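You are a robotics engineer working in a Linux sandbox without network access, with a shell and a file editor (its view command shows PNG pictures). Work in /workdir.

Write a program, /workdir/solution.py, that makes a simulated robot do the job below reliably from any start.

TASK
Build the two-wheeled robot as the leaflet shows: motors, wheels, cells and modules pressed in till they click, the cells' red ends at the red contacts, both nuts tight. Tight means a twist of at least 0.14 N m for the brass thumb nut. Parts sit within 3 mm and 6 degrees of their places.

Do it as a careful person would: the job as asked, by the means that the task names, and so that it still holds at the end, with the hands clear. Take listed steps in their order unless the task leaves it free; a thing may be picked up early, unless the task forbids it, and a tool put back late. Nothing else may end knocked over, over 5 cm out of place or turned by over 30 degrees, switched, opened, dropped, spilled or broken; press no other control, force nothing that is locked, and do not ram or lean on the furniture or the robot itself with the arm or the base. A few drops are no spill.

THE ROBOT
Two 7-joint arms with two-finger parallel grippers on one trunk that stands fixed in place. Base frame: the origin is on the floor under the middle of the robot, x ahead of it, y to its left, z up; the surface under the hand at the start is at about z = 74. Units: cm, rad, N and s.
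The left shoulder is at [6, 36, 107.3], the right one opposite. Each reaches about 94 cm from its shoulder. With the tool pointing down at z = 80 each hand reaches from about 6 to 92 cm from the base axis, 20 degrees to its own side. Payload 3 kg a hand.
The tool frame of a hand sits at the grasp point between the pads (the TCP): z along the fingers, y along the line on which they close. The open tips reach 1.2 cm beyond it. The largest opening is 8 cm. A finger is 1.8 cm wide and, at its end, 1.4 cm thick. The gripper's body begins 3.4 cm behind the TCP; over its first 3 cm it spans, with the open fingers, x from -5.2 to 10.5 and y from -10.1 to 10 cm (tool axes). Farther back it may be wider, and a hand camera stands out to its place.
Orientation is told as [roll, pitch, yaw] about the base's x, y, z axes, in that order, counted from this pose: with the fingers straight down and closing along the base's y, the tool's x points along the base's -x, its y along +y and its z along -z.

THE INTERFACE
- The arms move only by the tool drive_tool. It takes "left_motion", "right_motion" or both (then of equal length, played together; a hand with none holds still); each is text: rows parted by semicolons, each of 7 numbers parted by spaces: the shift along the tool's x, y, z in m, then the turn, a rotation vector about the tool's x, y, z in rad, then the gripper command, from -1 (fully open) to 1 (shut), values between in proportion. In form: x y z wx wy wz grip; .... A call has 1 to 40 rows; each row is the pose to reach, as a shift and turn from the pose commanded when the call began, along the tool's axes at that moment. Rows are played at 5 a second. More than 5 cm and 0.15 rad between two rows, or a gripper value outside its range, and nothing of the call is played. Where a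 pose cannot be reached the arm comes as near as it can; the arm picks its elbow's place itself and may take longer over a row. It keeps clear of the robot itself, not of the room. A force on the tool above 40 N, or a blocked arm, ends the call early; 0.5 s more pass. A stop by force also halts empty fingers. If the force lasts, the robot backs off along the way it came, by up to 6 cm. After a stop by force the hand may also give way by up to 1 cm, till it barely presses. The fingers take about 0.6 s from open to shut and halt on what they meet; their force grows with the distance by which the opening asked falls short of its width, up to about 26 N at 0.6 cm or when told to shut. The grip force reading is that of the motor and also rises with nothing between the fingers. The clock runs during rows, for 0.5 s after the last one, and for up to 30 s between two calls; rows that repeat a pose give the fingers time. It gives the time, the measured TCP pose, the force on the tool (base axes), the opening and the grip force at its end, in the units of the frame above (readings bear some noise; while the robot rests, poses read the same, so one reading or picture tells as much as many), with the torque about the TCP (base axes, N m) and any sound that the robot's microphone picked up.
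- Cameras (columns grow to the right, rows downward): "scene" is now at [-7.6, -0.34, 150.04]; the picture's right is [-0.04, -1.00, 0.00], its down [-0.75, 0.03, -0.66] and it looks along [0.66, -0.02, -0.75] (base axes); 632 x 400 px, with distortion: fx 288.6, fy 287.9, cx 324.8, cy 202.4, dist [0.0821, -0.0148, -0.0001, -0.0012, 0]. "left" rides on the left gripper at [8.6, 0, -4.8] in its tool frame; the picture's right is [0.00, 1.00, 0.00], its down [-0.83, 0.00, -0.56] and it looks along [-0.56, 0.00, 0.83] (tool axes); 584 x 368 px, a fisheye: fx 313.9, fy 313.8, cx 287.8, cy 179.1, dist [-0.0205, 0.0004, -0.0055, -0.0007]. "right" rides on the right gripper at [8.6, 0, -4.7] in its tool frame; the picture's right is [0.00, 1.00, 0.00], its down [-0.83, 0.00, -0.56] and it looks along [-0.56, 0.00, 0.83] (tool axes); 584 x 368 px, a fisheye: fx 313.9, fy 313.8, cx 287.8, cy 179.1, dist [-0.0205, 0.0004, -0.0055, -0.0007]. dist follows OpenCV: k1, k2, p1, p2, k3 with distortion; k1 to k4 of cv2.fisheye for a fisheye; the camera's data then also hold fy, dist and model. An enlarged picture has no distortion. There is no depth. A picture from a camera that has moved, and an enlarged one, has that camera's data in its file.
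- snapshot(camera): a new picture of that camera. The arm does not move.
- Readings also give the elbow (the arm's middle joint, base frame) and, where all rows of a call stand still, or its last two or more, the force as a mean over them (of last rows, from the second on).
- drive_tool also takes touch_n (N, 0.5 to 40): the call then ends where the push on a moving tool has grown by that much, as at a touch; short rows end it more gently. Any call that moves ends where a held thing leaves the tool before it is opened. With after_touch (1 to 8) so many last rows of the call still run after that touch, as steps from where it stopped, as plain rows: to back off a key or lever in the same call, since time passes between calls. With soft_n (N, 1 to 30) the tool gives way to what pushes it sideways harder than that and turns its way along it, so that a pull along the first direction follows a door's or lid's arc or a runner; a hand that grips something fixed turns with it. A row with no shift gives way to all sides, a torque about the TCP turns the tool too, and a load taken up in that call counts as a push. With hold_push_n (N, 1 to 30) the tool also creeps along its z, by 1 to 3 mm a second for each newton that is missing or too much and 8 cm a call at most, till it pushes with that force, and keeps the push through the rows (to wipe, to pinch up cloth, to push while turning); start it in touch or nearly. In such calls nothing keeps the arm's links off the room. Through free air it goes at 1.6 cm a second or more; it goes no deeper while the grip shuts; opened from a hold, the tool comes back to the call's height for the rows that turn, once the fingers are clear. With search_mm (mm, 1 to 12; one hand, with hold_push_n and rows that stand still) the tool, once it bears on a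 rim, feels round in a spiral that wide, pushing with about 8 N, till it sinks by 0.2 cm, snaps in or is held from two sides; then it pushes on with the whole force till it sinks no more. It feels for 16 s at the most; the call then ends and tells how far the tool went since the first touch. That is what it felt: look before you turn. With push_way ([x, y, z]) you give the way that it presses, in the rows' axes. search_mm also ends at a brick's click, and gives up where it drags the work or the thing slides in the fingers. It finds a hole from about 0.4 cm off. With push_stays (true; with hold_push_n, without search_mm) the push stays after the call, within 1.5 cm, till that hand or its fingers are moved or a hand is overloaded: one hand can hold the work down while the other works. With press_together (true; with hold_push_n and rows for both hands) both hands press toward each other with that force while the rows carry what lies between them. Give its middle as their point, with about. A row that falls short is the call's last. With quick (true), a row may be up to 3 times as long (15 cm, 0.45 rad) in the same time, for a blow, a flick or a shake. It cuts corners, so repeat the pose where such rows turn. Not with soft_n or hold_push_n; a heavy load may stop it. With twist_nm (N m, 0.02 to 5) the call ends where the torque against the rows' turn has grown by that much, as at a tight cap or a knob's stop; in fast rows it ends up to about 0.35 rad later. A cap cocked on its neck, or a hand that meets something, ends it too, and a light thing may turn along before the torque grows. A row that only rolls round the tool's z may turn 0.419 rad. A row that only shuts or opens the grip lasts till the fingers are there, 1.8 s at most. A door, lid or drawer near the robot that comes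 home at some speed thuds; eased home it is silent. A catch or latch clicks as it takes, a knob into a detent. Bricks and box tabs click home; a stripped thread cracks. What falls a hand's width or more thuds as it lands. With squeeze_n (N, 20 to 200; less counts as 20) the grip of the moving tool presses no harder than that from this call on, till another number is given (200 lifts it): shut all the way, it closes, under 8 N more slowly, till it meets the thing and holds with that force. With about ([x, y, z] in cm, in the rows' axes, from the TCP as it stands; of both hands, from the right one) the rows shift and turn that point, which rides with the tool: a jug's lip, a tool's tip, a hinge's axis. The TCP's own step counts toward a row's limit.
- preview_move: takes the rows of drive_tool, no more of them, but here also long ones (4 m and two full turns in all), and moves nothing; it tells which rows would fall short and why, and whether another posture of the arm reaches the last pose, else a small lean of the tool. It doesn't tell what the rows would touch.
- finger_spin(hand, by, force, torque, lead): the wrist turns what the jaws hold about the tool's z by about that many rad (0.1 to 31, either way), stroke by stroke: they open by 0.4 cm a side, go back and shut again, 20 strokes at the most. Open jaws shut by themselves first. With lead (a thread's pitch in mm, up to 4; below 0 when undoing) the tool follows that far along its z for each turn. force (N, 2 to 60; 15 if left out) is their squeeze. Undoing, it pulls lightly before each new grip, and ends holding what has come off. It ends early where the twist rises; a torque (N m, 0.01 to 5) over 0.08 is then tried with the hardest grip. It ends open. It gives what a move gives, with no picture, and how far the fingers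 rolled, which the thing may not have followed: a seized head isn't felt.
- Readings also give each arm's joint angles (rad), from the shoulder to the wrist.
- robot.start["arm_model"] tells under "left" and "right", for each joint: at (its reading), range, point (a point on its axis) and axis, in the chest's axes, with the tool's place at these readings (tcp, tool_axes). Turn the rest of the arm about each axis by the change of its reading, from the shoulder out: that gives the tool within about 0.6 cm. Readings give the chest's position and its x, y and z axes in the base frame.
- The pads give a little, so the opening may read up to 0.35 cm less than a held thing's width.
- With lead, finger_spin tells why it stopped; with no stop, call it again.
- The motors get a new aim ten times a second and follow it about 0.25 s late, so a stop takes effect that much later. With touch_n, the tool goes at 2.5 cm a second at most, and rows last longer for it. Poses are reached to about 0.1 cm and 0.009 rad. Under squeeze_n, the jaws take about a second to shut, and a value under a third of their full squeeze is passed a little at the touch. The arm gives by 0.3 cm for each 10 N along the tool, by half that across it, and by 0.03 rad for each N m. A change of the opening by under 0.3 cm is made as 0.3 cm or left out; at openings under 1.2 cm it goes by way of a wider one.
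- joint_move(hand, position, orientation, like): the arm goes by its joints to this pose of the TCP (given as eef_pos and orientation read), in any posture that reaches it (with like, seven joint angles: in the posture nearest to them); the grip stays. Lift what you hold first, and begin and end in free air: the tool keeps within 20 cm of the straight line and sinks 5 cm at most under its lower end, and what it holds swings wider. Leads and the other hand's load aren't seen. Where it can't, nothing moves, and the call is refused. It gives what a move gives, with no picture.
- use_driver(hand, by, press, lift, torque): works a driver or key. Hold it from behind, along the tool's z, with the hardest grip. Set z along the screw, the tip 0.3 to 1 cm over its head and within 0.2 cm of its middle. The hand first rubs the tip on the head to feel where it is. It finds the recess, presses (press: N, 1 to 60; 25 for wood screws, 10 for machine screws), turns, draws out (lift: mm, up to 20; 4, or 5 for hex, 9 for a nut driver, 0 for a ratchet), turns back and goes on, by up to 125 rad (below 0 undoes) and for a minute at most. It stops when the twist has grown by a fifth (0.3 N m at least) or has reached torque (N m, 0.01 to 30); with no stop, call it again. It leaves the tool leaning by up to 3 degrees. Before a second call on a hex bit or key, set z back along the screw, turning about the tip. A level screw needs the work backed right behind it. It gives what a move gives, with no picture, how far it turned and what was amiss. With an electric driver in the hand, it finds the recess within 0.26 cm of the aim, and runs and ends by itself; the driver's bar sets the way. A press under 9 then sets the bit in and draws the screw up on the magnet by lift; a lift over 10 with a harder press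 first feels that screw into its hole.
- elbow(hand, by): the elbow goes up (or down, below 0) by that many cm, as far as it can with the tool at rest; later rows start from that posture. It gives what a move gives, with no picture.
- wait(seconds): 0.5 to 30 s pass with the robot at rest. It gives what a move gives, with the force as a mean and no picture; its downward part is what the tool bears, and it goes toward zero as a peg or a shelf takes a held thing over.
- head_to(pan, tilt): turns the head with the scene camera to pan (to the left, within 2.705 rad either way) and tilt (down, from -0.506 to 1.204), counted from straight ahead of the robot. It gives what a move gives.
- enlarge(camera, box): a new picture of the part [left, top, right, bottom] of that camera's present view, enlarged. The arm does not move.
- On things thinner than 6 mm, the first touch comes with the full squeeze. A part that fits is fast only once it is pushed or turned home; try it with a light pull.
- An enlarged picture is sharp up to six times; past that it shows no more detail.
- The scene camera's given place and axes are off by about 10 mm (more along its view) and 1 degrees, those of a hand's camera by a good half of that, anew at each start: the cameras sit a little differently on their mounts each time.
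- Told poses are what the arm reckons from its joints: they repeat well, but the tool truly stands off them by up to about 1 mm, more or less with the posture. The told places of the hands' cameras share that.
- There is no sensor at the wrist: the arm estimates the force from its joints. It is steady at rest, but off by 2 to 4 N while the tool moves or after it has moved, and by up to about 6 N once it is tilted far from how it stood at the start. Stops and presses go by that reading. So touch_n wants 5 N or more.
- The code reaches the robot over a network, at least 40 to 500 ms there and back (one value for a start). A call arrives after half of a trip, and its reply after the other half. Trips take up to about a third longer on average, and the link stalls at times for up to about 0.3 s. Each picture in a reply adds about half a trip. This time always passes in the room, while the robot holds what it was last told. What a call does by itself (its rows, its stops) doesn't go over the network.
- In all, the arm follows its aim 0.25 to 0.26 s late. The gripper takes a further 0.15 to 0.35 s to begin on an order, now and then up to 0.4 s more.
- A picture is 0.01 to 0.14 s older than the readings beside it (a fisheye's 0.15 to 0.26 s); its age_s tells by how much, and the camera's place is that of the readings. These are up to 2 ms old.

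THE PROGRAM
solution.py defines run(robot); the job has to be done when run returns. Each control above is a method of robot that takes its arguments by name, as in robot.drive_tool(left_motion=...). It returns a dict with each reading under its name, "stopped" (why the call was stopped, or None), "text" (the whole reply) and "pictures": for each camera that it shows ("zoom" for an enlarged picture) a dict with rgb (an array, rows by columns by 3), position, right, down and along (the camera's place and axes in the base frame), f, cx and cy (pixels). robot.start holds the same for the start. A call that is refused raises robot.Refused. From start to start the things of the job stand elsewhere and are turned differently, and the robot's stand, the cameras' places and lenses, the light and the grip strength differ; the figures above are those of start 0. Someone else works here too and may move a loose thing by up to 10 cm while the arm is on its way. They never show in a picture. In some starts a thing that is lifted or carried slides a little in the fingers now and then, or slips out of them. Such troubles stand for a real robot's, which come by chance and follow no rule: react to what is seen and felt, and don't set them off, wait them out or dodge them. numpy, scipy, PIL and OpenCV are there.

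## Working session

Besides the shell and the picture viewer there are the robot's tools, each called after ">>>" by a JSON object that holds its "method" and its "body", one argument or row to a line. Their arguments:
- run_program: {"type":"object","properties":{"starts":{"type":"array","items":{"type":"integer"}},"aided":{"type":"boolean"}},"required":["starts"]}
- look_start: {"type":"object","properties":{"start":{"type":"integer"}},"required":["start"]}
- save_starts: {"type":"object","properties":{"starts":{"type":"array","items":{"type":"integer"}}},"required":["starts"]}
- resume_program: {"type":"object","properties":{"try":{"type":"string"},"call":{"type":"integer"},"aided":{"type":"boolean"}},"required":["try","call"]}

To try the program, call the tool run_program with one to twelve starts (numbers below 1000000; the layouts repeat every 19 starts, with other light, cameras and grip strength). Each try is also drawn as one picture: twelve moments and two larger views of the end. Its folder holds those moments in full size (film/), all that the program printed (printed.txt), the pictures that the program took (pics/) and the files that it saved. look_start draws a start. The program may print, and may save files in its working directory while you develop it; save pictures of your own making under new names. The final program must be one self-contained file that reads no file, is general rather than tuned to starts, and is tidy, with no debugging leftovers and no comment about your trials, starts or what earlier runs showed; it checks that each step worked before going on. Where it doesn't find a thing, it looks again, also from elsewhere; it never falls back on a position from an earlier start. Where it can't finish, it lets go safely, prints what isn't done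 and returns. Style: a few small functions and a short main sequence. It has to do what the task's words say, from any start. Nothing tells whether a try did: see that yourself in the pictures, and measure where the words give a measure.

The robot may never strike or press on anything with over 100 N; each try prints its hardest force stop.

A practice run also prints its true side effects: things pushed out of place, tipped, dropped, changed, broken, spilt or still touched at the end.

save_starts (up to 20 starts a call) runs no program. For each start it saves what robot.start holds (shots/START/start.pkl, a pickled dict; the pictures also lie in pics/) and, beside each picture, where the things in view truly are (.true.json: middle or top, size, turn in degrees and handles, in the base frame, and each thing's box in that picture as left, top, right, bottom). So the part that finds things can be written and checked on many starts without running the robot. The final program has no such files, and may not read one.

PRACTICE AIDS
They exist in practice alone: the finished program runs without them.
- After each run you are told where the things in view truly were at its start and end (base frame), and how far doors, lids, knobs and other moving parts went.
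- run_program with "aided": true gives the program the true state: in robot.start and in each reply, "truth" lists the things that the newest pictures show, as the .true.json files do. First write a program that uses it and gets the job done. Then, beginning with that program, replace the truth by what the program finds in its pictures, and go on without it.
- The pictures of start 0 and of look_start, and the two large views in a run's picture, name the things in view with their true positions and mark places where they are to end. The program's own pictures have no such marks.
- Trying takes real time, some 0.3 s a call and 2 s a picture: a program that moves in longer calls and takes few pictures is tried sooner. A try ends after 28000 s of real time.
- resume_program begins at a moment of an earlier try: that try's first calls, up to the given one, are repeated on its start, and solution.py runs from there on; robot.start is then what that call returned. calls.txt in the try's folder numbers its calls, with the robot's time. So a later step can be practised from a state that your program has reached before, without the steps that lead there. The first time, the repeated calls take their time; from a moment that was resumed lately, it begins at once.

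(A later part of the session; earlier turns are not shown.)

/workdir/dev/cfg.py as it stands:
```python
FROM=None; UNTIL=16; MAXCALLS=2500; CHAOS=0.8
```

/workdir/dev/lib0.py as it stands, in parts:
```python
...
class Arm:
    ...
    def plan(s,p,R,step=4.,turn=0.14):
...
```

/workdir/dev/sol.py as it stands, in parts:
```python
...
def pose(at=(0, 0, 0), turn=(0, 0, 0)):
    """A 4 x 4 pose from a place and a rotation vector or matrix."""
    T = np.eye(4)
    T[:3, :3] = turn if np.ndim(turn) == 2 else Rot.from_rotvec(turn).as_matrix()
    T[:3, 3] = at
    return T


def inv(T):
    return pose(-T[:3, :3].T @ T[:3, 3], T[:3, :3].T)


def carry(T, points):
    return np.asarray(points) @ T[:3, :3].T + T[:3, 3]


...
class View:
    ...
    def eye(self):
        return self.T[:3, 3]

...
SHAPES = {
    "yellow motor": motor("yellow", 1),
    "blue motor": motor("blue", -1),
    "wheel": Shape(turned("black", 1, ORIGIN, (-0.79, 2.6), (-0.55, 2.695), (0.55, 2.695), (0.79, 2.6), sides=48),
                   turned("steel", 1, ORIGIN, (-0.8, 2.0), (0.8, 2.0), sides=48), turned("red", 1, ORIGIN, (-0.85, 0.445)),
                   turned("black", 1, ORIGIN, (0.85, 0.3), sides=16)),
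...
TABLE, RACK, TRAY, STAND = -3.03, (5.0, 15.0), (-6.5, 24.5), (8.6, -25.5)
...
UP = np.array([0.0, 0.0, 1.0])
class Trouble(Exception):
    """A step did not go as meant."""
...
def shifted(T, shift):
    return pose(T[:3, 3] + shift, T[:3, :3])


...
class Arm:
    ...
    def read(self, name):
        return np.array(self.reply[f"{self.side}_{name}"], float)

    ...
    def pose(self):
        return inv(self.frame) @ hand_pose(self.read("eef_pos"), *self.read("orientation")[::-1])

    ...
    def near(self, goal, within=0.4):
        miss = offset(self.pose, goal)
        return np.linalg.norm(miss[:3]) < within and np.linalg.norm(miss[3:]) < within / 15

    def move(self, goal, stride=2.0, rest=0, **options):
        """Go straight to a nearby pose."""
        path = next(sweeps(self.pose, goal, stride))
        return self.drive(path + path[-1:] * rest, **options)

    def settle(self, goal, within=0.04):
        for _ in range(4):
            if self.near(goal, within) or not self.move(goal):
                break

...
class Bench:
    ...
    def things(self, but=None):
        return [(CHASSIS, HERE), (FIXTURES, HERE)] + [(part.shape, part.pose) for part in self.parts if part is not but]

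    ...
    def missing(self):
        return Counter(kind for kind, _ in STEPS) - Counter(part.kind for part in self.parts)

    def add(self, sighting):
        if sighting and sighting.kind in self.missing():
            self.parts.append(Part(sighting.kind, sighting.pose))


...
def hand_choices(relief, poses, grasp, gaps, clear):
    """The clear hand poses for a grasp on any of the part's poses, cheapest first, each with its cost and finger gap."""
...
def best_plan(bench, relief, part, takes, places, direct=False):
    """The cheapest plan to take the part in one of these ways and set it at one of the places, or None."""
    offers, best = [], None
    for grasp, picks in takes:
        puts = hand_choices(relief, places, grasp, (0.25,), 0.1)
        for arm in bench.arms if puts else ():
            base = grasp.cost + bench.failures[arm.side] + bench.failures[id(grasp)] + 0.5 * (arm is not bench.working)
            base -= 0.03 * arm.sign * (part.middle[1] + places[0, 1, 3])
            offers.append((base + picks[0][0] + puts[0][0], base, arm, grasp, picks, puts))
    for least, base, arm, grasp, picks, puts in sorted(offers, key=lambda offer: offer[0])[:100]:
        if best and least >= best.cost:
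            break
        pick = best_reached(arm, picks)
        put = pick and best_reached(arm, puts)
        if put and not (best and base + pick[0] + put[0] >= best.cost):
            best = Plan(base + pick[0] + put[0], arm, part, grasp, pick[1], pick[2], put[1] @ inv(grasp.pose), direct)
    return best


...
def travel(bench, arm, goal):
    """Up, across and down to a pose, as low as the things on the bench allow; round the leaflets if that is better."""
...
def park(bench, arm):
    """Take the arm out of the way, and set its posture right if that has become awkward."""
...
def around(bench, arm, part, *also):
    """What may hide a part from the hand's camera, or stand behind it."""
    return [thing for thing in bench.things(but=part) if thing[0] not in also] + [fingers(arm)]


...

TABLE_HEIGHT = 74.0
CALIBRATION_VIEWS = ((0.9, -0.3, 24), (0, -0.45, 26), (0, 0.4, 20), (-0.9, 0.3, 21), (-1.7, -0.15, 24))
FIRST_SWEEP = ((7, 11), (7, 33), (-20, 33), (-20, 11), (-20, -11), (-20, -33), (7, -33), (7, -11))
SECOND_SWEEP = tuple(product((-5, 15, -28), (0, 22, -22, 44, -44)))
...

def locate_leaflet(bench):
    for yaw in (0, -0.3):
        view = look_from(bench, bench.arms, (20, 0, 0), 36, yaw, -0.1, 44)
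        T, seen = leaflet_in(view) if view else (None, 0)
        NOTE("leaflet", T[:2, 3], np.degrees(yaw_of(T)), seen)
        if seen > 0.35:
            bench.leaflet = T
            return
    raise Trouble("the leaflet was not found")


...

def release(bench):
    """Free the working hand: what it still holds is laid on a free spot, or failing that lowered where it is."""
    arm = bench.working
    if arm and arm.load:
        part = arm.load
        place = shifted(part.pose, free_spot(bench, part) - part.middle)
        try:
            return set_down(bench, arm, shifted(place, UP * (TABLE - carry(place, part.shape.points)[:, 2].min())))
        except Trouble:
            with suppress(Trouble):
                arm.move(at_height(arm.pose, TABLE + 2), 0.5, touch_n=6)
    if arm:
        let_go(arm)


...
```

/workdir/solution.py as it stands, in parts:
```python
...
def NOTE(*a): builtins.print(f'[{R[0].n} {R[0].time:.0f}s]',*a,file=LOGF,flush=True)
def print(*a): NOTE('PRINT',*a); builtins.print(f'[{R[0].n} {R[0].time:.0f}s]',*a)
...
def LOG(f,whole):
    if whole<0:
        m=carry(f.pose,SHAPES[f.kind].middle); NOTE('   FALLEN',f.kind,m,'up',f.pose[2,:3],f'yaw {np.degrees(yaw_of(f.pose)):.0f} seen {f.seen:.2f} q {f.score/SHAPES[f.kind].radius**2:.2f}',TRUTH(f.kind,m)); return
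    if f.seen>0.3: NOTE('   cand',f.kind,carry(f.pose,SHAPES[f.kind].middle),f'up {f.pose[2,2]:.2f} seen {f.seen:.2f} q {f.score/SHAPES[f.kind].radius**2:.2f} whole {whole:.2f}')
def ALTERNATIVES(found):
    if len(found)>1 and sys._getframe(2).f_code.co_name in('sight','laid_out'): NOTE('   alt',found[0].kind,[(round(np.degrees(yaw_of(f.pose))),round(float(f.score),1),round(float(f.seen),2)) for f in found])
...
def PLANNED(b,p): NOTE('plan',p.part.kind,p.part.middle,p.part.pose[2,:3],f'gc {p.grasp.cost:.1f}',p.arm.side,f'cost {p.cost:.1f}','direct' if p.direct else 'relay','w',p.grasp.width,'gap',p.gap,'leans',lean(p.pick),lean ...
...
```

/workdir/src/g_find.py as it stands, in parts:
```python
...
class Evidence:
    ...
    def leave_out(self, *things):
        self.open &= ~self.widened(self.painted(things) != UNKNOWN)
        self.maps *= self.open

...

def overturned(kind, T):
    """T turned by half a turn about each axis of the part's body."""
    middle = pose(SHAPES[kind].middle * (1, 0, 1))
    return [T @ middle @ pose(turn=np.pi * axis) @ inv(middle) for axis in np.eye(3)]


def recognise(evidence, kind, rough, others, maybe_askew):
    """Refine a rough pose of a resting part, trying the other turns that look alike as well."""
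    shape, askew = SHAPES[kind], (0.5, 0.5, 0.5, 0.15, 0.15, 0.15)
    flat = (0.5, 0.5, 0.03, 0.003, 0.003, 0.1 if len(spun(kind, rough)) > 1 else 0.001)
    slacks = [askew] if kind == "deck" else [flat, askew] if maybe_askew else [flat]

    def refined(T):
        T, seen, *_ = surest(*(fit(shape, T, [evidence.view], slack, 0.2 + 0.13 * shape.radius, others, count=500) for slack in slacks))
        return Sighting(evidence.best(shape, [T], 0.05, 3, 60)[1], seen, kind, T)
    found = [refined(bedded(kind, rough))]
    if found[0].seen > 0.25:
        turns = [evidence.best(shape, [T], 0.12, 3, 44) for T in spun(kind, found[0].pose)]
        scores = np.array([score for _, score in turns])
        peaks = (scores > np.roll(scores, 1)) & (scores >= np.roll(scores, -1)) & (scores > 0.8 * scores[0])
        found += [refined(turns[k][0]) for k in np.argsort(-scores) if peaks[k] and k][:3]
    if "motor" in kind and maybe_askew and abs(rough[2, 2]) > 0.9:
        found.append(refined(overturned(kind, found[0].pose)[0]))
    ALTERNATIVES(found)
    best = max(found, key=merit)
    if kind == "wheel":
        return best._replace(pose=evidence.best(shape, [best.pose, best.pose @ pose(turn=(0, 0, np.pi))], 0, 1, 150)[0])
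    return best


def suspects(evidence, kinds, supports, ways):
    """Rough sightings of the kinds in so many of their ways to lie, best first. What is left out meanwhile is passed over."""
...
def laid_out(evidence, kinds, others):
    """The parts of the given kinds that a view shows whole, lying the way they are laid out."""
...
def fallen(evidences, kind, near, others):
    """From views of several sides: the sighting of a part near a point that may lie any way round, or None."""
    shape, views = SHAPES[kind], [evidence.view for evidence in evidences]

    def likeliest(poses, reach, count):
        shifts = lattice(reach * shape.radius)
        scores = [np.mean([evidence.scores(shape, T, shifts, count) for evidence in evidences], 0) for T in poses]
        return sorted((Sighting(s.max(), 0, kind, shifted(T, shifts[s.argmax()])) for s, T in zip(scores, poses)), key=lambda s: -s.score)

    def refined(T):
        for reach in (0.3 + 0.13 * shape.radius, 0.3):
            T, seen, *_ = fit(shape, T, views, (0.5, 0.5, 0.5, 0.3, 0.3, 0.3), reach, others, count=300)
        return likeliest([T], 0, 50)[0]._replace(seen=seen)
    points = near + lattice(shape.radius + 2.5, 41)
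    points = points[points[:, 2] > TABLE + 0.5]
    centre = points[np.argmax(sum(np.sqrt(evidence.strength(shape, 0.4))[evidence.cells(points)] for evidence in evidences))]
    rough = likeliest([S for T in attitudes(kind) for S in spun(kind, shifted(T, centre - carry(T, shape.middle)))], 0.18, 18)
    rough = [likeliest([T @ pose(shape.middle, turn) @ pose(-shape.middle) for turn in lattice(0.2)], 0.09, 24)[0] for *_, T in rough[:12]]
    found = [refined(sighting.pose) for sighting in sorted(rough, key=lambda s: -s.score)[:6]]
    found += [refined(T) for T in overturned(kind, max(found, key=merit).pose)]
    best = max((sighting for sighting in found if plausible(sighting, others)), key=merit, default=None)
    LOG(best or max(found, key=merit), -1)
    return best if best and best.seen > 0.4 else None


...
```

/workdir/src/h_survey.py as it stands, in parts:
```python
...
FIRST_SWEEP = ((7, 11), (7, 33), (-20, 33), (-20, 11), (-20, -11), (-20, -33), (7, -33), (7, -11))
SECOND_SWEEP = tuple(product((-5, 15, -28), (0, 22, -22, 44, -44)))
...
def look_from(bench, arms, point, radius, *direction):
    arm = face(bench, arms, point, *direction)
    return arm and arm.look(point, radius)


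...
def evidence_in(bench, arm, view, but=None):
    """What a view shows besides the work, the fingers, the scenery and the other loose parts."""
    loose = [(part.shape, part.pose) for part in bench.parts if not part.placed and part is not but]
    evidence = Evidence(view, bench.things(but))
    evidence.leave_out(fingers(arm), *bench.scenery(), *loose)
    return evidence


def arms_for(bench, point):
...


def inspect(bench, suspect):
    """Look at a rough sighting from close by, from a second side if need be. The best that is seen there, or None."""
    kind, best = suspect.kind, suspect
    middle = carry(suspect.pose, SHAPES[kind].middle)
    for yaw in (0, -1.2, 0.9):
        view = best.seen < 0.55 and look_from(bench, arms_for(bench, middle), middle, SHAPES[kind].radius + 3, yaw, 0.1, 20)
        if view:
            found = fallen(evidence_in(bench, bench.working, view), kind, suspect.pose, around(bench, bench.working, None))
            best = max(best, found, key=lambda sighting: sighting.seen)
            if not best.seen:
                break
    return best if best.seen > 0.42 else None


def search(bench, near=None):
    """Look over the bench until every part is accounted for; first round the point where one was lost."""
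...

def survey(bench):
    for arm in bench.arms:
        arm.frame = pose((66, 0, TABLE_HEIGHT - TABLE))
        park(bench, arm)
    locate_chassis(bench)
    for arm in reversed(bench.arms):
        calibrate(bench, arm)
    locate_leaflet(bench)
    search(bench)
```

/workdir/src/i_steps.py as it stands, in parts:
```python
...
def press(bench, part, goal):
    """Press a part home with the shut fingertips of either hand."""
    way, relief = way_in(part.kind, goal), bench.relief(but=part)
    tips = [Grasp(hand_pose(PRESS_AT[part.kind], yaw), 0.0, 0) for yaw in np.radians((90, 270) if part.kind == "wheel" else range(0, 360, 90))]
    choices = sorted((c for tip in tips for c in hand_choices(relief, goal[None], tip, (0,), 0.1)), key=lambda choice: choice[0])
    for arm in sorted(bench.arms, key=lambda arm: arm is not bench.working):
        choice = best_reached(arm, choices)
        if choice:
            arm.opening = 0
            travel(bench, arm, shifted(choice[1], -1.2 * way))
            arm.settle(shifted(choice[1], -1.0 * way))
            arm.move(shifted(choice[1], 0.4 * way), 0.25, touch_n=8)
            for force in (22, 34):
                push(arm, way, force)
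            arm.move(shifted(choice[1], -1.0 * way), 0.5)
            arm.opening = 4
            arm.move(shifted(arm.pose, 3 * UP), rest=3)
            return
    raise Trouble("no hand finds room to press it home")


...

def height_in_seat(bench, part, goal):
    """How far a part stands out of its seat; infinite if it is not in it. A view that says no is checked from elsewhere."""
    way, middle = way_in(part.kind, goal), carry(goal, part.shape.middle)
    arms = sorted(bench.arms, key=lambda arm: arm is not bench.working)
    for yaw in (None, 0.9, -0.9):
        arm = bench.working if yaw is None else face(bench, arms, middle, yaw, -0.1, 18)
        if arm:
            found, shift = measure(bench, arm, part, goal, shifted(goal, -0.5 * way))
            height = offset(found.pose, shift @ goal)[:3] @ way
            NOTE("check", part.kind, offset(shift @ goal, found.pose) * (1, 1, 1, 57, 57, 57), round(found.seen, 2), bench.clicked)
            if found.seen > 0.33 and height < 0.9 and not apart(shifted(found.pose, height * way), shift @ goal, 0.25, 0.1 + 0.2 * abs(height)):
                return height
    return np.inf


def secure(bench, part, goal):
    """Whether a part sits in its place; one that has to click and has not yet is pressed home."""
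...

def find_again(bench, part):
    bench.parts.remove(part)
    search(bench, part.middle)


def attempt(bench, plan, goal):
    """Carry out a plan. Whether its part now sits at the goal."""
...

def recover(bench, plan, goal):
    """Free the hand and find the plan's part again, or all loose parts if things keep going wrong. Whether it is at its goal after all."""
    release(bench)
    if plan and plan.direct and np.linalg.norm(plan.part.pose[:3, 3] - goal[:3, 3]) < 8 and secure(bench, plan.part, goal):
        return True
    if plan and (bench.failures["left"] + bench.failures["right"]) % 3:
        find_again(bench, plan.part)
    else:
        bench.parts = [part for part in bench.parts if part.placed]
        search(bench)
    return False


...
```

```bash
cd /workdir && python - <<'E'
import re
def sub(path,old,new):
    s=open(path).read(); assert s.count(old)==1,(path,old,s.count(old)); open(path,'w').write(s.replace(old,new))
# ---- fallen: also try shifts along the longest side
sub('src/g_find.py','''    found += [refined(T) for T in overturned(kind, max(found, key=merit).pose)]
''','''    length = np.eye(3)[np.argmax(shape.high - shape.low)] * shape.radius
    found += [refined(max(found, key=merit).pose @ pose(share * length)) for share in (-0.6, -0.3, 0.3, 0.6)]
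    found += [refined(T) for T in overturned(kind, max(found, key=merit).pose)]
''')
s=open('src/h_survey.py').read()
a=s.index('def inspect('); b=s.index('def survey(')
s=s[:a]+'''def inspect(bench, kind, point):
    """Look at a point from close by and from three sides. The sighting of a part of this kind there, or None."""
    evidences = []
    for yaw in (0, -1.2, 0.9):
        view = look_from(bench, arms_for(bench, point), point, SHAPES[kind].radius + 3.5, yaw, 0.1, 20)
        if view:
            evidences.append(evidence_in(bench, bench.working, view))
    return evidences and fallen(evidences, kind, point, bench.things())


def overlook(bench, spot, yaw, pitch):
    """The evidence in a wide view of a spot of the bench, or None."""
    view = look_from(bench, arms_for(bench, spot), (*spot, TABLE), 16, yaw, pitch, 34)
    return view and evidence_in(bench, bench.working, view)


def take_stock(bench):
    """Look over the bench for the parts that are unaccounted for and lie the way they are laid out."""
    for spot in FIRST_SWEEP:
        evidence = bench.missing() and overlook(bench, spot, 0, 0.2)
        if evidence:
            for found in laid_out(evidence, bench.missing(), around(bench, bench.working, None)):
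                bench.add(found)


def hunt(bench, kind, near):
    """Look for the missing parts of a kind, however they lie: round a point first, then farther and farther off."""
    lookouts = [(spot, 0, 0.2) for spot in FIRST_SWEEP] + [(spot, -0.6, 0) for spot in SECOND_SWEEP]
    lookouts.sort(key=lambda lookout: np.linalg.norm(lookout[0] - near[:2]))
    for lookout in [(near[:2], 0, 0.2), (near[:2], -0.8, 0)] + lookouts:
        evidence = kind in bench.missing() and overlook(bench, *lookout)
        for suspect in islice(suspects(evidence, [kind], bench.things(), None), 2) if evidence else ():
            evidence.leave_out((SHAPES[kind], suspect.pose))
            bench.add(kind in bench.missing() and inspect(bench, kind, carry(suspect.pose, SHAPES[kind].middle)))


def find_again(bench, part):
    bench.parts.remove(part)
    hunt(bench, part.kind, part.middle)


def review(bench, kind):
    """Find all loose parts anew. Others than this kind that do not show are taken to lie where they were."""
    known = [part for part in bench.parts if not part.placed]
    bench.parts = [part for part in bench.parts if part.placed]
    take_stock(bench)
    for part in known:
        if part.kind != kind and all(np.linalg.norm(part.middle - other.middle) > 1.5 for other in bench.parts):
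            bench.add(part)
    hunt(bench, kind, next((part.middle for part in known if part.kind == kind), np.array((-15, 0))))


'''+s[b:].replace('    search(bench)\n','    take_stock(bench)\n')
open('src/h_survey.py','w').write(s)

sub('src/i_steps.py','''def find_again(bench, part):
    bench.parts.remove(part)
    search(bench, part.middle)


''','')
sub('src/i_steps.py','''    if plan and plan.direct and np.linalg.norm(plan.part.pose[:3, 3] - goal[:3, 3]) < 8 and secure(bench, plan.part, goal):
        return True
    if plan and (bench.failures["left"] + bench.failures["right"]) % 3:
        find_again(bench, plan.part)
    else:
        bench.parts = [part for part in bench.parts if part.placed]
        search(bench)
    return False
''','''    if plan and plan.direct and np.linalg.norm(plan.part.middle - carry(goal, plan.part.shape.middle)) < 6:
        if sum(height_in_seat(bench, plan.part, goal, (yaw,)) < 0.9 for yaw in (0.9, 0, -0.9)) > 1 and secure(bench, plan.part, goal):
            return True
    if plan and plan.part in bench.parts and (bench.failures["left"] + bench.failures["right"]) % 3:
        find_again(bench, plan.part)
    else:
        review(bench, kind)
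    return False
''')
sub('src/i_steps.py','def recover(bench, plan, goal):','def recover(bench, plan, kind, goal):')
sub('src/i_steps.py','recover(bench, plan, goal):\n                break','recover(bench, plan, kind, goal):\n                break')
sub('src/i_steps.py','def height_in_seat(bench, part, goal):','def height_in_seat(bench, part, goal, yaws=(None, 0.9, -0.9)):')
sub('src/i_steps.py','    for yaw in (None, 0.9, -0.9):\n','    for yaw in yaws:\n')
sub('src/i_steps.py','''            travel(bench, arm, shifted(choice[1], -1.2 * way))
            arm.settle(shifted(choice[1], -1.0 * way))
''','''            travel(bench, arm, shifted(choice[1], 3.5 * UP - way))
            if not arm.move(shifted(choice[1], -way), 0.5, touch_n=10):
                raise Trouble("the fingers met something")
            arm.settle(shifted(choice[1], -way))
''')
sub('src/i_steps.py','arm.move(shifted(choice[1], -1.0 * way), 0.5)\n            arm.opening','arm.move(shifted(choice[1], -way), 0.5)\n            arm.opening')
E
python build.py && cd dev && time python t_plan.py 0 1 10 11 12 13
```

```text
1734 lines
0 20s wheel:R1.3(10,10) spacer:L3.9(20,20) sensor~:R12.2(30,60)
1 12s wheel:R1.3(10,10) cell~:L4.5 screen~:L4.0 buzzer:R3.4 sensor~:L4.9 sensor~:L14.0(40,40) sensor:L1.4(0,10)
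10 17s blue m~:R6.9 wheel:R1.3(10,10) cell~:L4.4 cell~:L3.9 buzzer~:R8.9(30,30) sensor~:L12.1(30,60)
11 10s wheel:R1.8(10,10) screen~:R4.5 driver:R1.7(10,10) buzzer~:L8.6(30,30) sensor~:R11.1(30,60)
12 13s wheel:R1.3(10,10) nut~:L4.8(10,10) screen:R2.3(10,10) buzzer:R5.0(20,20) sensor~:R7.9(20,20) sensor~:L11.0(30,60) contro:R2.6
13 16s wheel:R1.3(10,10) cell~:L4.1 screen~:R4.1 sensor~:R12.6(30,60)
real	1m29.164s
user	1m28.484s
sys	0m0.660s
```

```bash
cd /workdir && python - <<'E'
def sub(path,old,new):
    s=open(path).read(); assert s.count(old)==1,(path,old,s.count(old)); open(path,'w').write(s.replace(old,new))
sub('src/e_plan.py','''        puts = hand_choices(relief, places, grasp, (0.25,), 0.1)
''','''        puts = [put for put in hand_choices(relief, places, grasp, (0.25,), 0.1) if not direct or put[1][2, 2] < -0.75]
''')
sub('src/i_steps.py','''    if plan and plan.direct and np.linalg.norm(plan.part.middle - carry(goal, plan.part.shape.middle)) < 6:
        if sum(height_in_seat(bench, plan.part, goal, (yaw,)) < 0.9 for yaw in (0.9, 0, -0.9)) > 1 and secure(bench, plan.part, goal):
            return True
    if plan and plan.part in bench.parts and (bench.failures["left"] + bench.failures["right"]) % 3:
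        find_again(bench, plan.part)
''','''    part = plan.part if plan and plan.part in bench.parts else None
    if part and plan.direct and np.linalg.norm(part.middle - carry(goal, part.shape.middle)) < 6:
        if sum(height_in_seat(bench, part, goal, (yaw,)) < 0.9 for yaw in (0.9, 0, -0.9)) > 1 and secure(bench, part, goal):
            return True
    if part and (bench.failures["left"] + bench.failures["right"]) % 3:
        find_again(bench, part)
''')
sub('src/i_steps.py','''        release(bench)
    if bench.working:
        park(bench, bench.working)''','''        with suppress(Trouble, robot.Refused):
            release(bench)
    if bench.working:
        with suppress(Trouble, robot.Refused):
            park(bench, bench.working)''')
sub('src/h_survey.py','''    locate_leaflet(bench)
    take_stock(bench)
''','''    locate_leaflet(bench)
    take_stock(bench)
    for kind in bench.missing():
        hunt(bench, kind, FRONT)
''')
sub('src/h_survey.py','np.array((-15, 0))))','FRONT))')
sub('src/h_survey.py','TABLE_HEIGHT = 74.0\n','TABLE_HEIGHT = 74.0\nFRONT = np.array((-15.0, 0.0))\n')
E
cat > build.py <<'E'
import sys,glob,re
src=''.join(open(f).read().rstrip('\n')+'\n\n\n' for f in sorted(glob.glob('/workdir/src/[a-z]_*.py'))).rstrip('\n')+'\n'
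open('/workdir/dev/sol.py','w').write(src)
if len(sys.argv)>1:
    if sys.argv[1]!='final': src+='\n\n'+open(f'/workdir/dev/{sys.argv[1]}.py').read()
    else: src=re.sub(r'(?m)^ +(NOTE|LOG|ALTERNATIVES|PLANNED)\(.*\n','',src)
    compile(src,'solution.py','exec')
    open('/workdir/solution.py','w').write(src)
print(src.count('\n'),'lines')
E
echo "FROM=None; UNTIL=16; MAXCALLS=2500; CHAOS=0" > dev/cfg.py; python build.py d1; cd dev; time python t10.py 026_start1 026_start12
```

```text
1848 lines
start1 255 blue motor 3 OK  seen 0.47 q 1.58 [-4.6 -3.3  1.1] err [-2.6 -0.  -0. ] up [-0.   -0.04  1.  ] tilt 180 11s
start1 281 blue motor 2 OK  seen 0.47 q 1.72 [-4.6 -3.3  1.1] err [-2.6 -0.  -0.1] up [-0.01 -0.02  1.  ] tilt 180 7s
start1 296 blue motor 3 OK  seen 0.57 q 1.85 [-1.8 -3.4  1.1] err [-1.8 -3.4  1.1] up [ 0.01  0.01 -1.  ] tilt None 9s
start1 366 blue motor 3 OK  seen 0.58 q 1.78 [-1.8 -3.4  1.1] err [-1.8 -3.4  1.1] up [ 0.01  0.03 -1.  ] tilt None 9s
start1 419 blue motor 3 OK  seen 0.48 q 1.58 [-4.5 -3.4  1.1] err [-4.5 -3.4  1.1] up [-0.   -0.07  1.  ] tilt None 11s
start12 78 yellow motor 3 OK  seen 0.61 q 1.66 [-4.2  1.4  1.6] err [-0.  -0.1 -0.1] up [-0.07  0.33  0.94] tilt 20 11s
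start12 93 yellow motor 3 OK  seen 0.59 q 1.80 [-4.2  1.5  1.6] err [-0. -0.  0.] up [-0.06 -0.35 -0.93] tilt 20 10s
real	1m8.968s
user	1m18.235s
sys	0m0.276s
```

```bash
cd /workdir && python - <<'E'
def sub(path,old,new):
    s=open(path).read(); assert s.count(old)==1,(path,old,s.count(old)); open(path,'w').write(s.replace(old,new))
sub('src/g_find.py','''    length = np.eye(3)[np.argmax(shape.high - shape.low)] * shape.radius
    found += [refined(max(found, key=merit).pose @ pose(share * length)) for share in (-0.6, -0.3, 0.3, 0.6)]
    found += [refined(T) for T in overturned(kind, max(found, key=merit).pose)]
''','''    for pivot in (shape.solids[0][1].mean(0), shape.middle * (1, 0, 1)):
        found += [refined(T) for T in overturned(max(found, key=merit).pose, pivot)]
''')
sub('src/g_find.py','''def overturned(kind, T):
    """T turned by half a turn about each axis of the part's body."""
    middle = pose(SHAPES[kind].middle * (1, 0, 1))
    return [T @ middle @ pose(turn=np.pi * axis) @ inv(middle) for axis in np.eye(3)]
''','''def overturned(T, pivot):
    """T turned by half a turn about each of its axes through a point."""
    return [T @ pose(pivot, np.pi * axis) @ pose(-pivot) for axis in np.eye(3)]
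''')
sub('src/g_find.py','overturned(kind, found[0].pose)[0]','overturned(found[0].pose, shape.middle * (1, 0, 1))[0]')
E
python build.py d1; cd dev; time python t10.py 026_start1 026_start11
```

```text
1846 lines
start1 255 blue motor 3 OK  seen 0.61 q 1.73 [-1.9 -3.3  1.1] err [ 0.1 -0.  -0. ] up [ 0.02  0.01 -1.  ] tilt 180 9s
start1 281 blue motor 2 OK  seen 0.61 q 1.88 [-1.9 -3.4  1.1] err [ 0.1 -0.  -0. ] up [ 0.01  0.01 -1.  ] tilt 180 6s
start1 296 blue motor 3 OK  seen 0.57 q 1.85 [-1.8 -3.4  1.1] err [-1.8 -3.4  1.1] up [ 0.01  0.01 -1.  ] tilt None 9s
start1 366 blue motor 3 OK  seen 0.58 q 1.78 [-1.8 -3.4  1.1] err [-1.8 -3.4  1.1] up [ 0.01  0.03 -1.  ] tilt None 9s
start1 419 blue motor 3 OK  seen 0.56 q 1.75 [-1.8 -3.4  1.1] err [-1.8 -3.4  1.1] up [ 0.01 -0.03 -1.  ] tilt None 12s
start11 77 yellow motor 3 OK  seen 0.55 q 1.64 [-1.8  1.5  1.6] err [ 0.1 -0.1  0.1] up [0.17 0.98 0.06] tilt 87 11s
start11 112 yellow motor 2 OK  seen 0.56 q 1.82 [-1.8  1.5  1.5] err [-0.   0.1 -0. ] up [0.17 0.98 0.06] tilt 87 6s
start11 139 yellow motor 2 OK  seen 0.56 q 1.66 [-1.8  1.5  1.5] err [-0.   0.  -0.1] up [0.17 0.98 0.05] tilt 87 6s
start11 167 yellow motor 3 OK  seen 0.53 q 1.46 [-1.8  1.5  1.5] err [-0.   0.  -0.1] up [0.17 0.98 0.05] tilt 87 9s
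start11 195 yellow motor 3 no  seen 0.19 q 0.43 [-1.8  1.1  3.1] err [-0.  -0.3  1.5] up [ 0.62 -0.78 -0.02] tilt 87 9s
real	1m27.111s
user	1m39.250s
sys	0m0.340s
```

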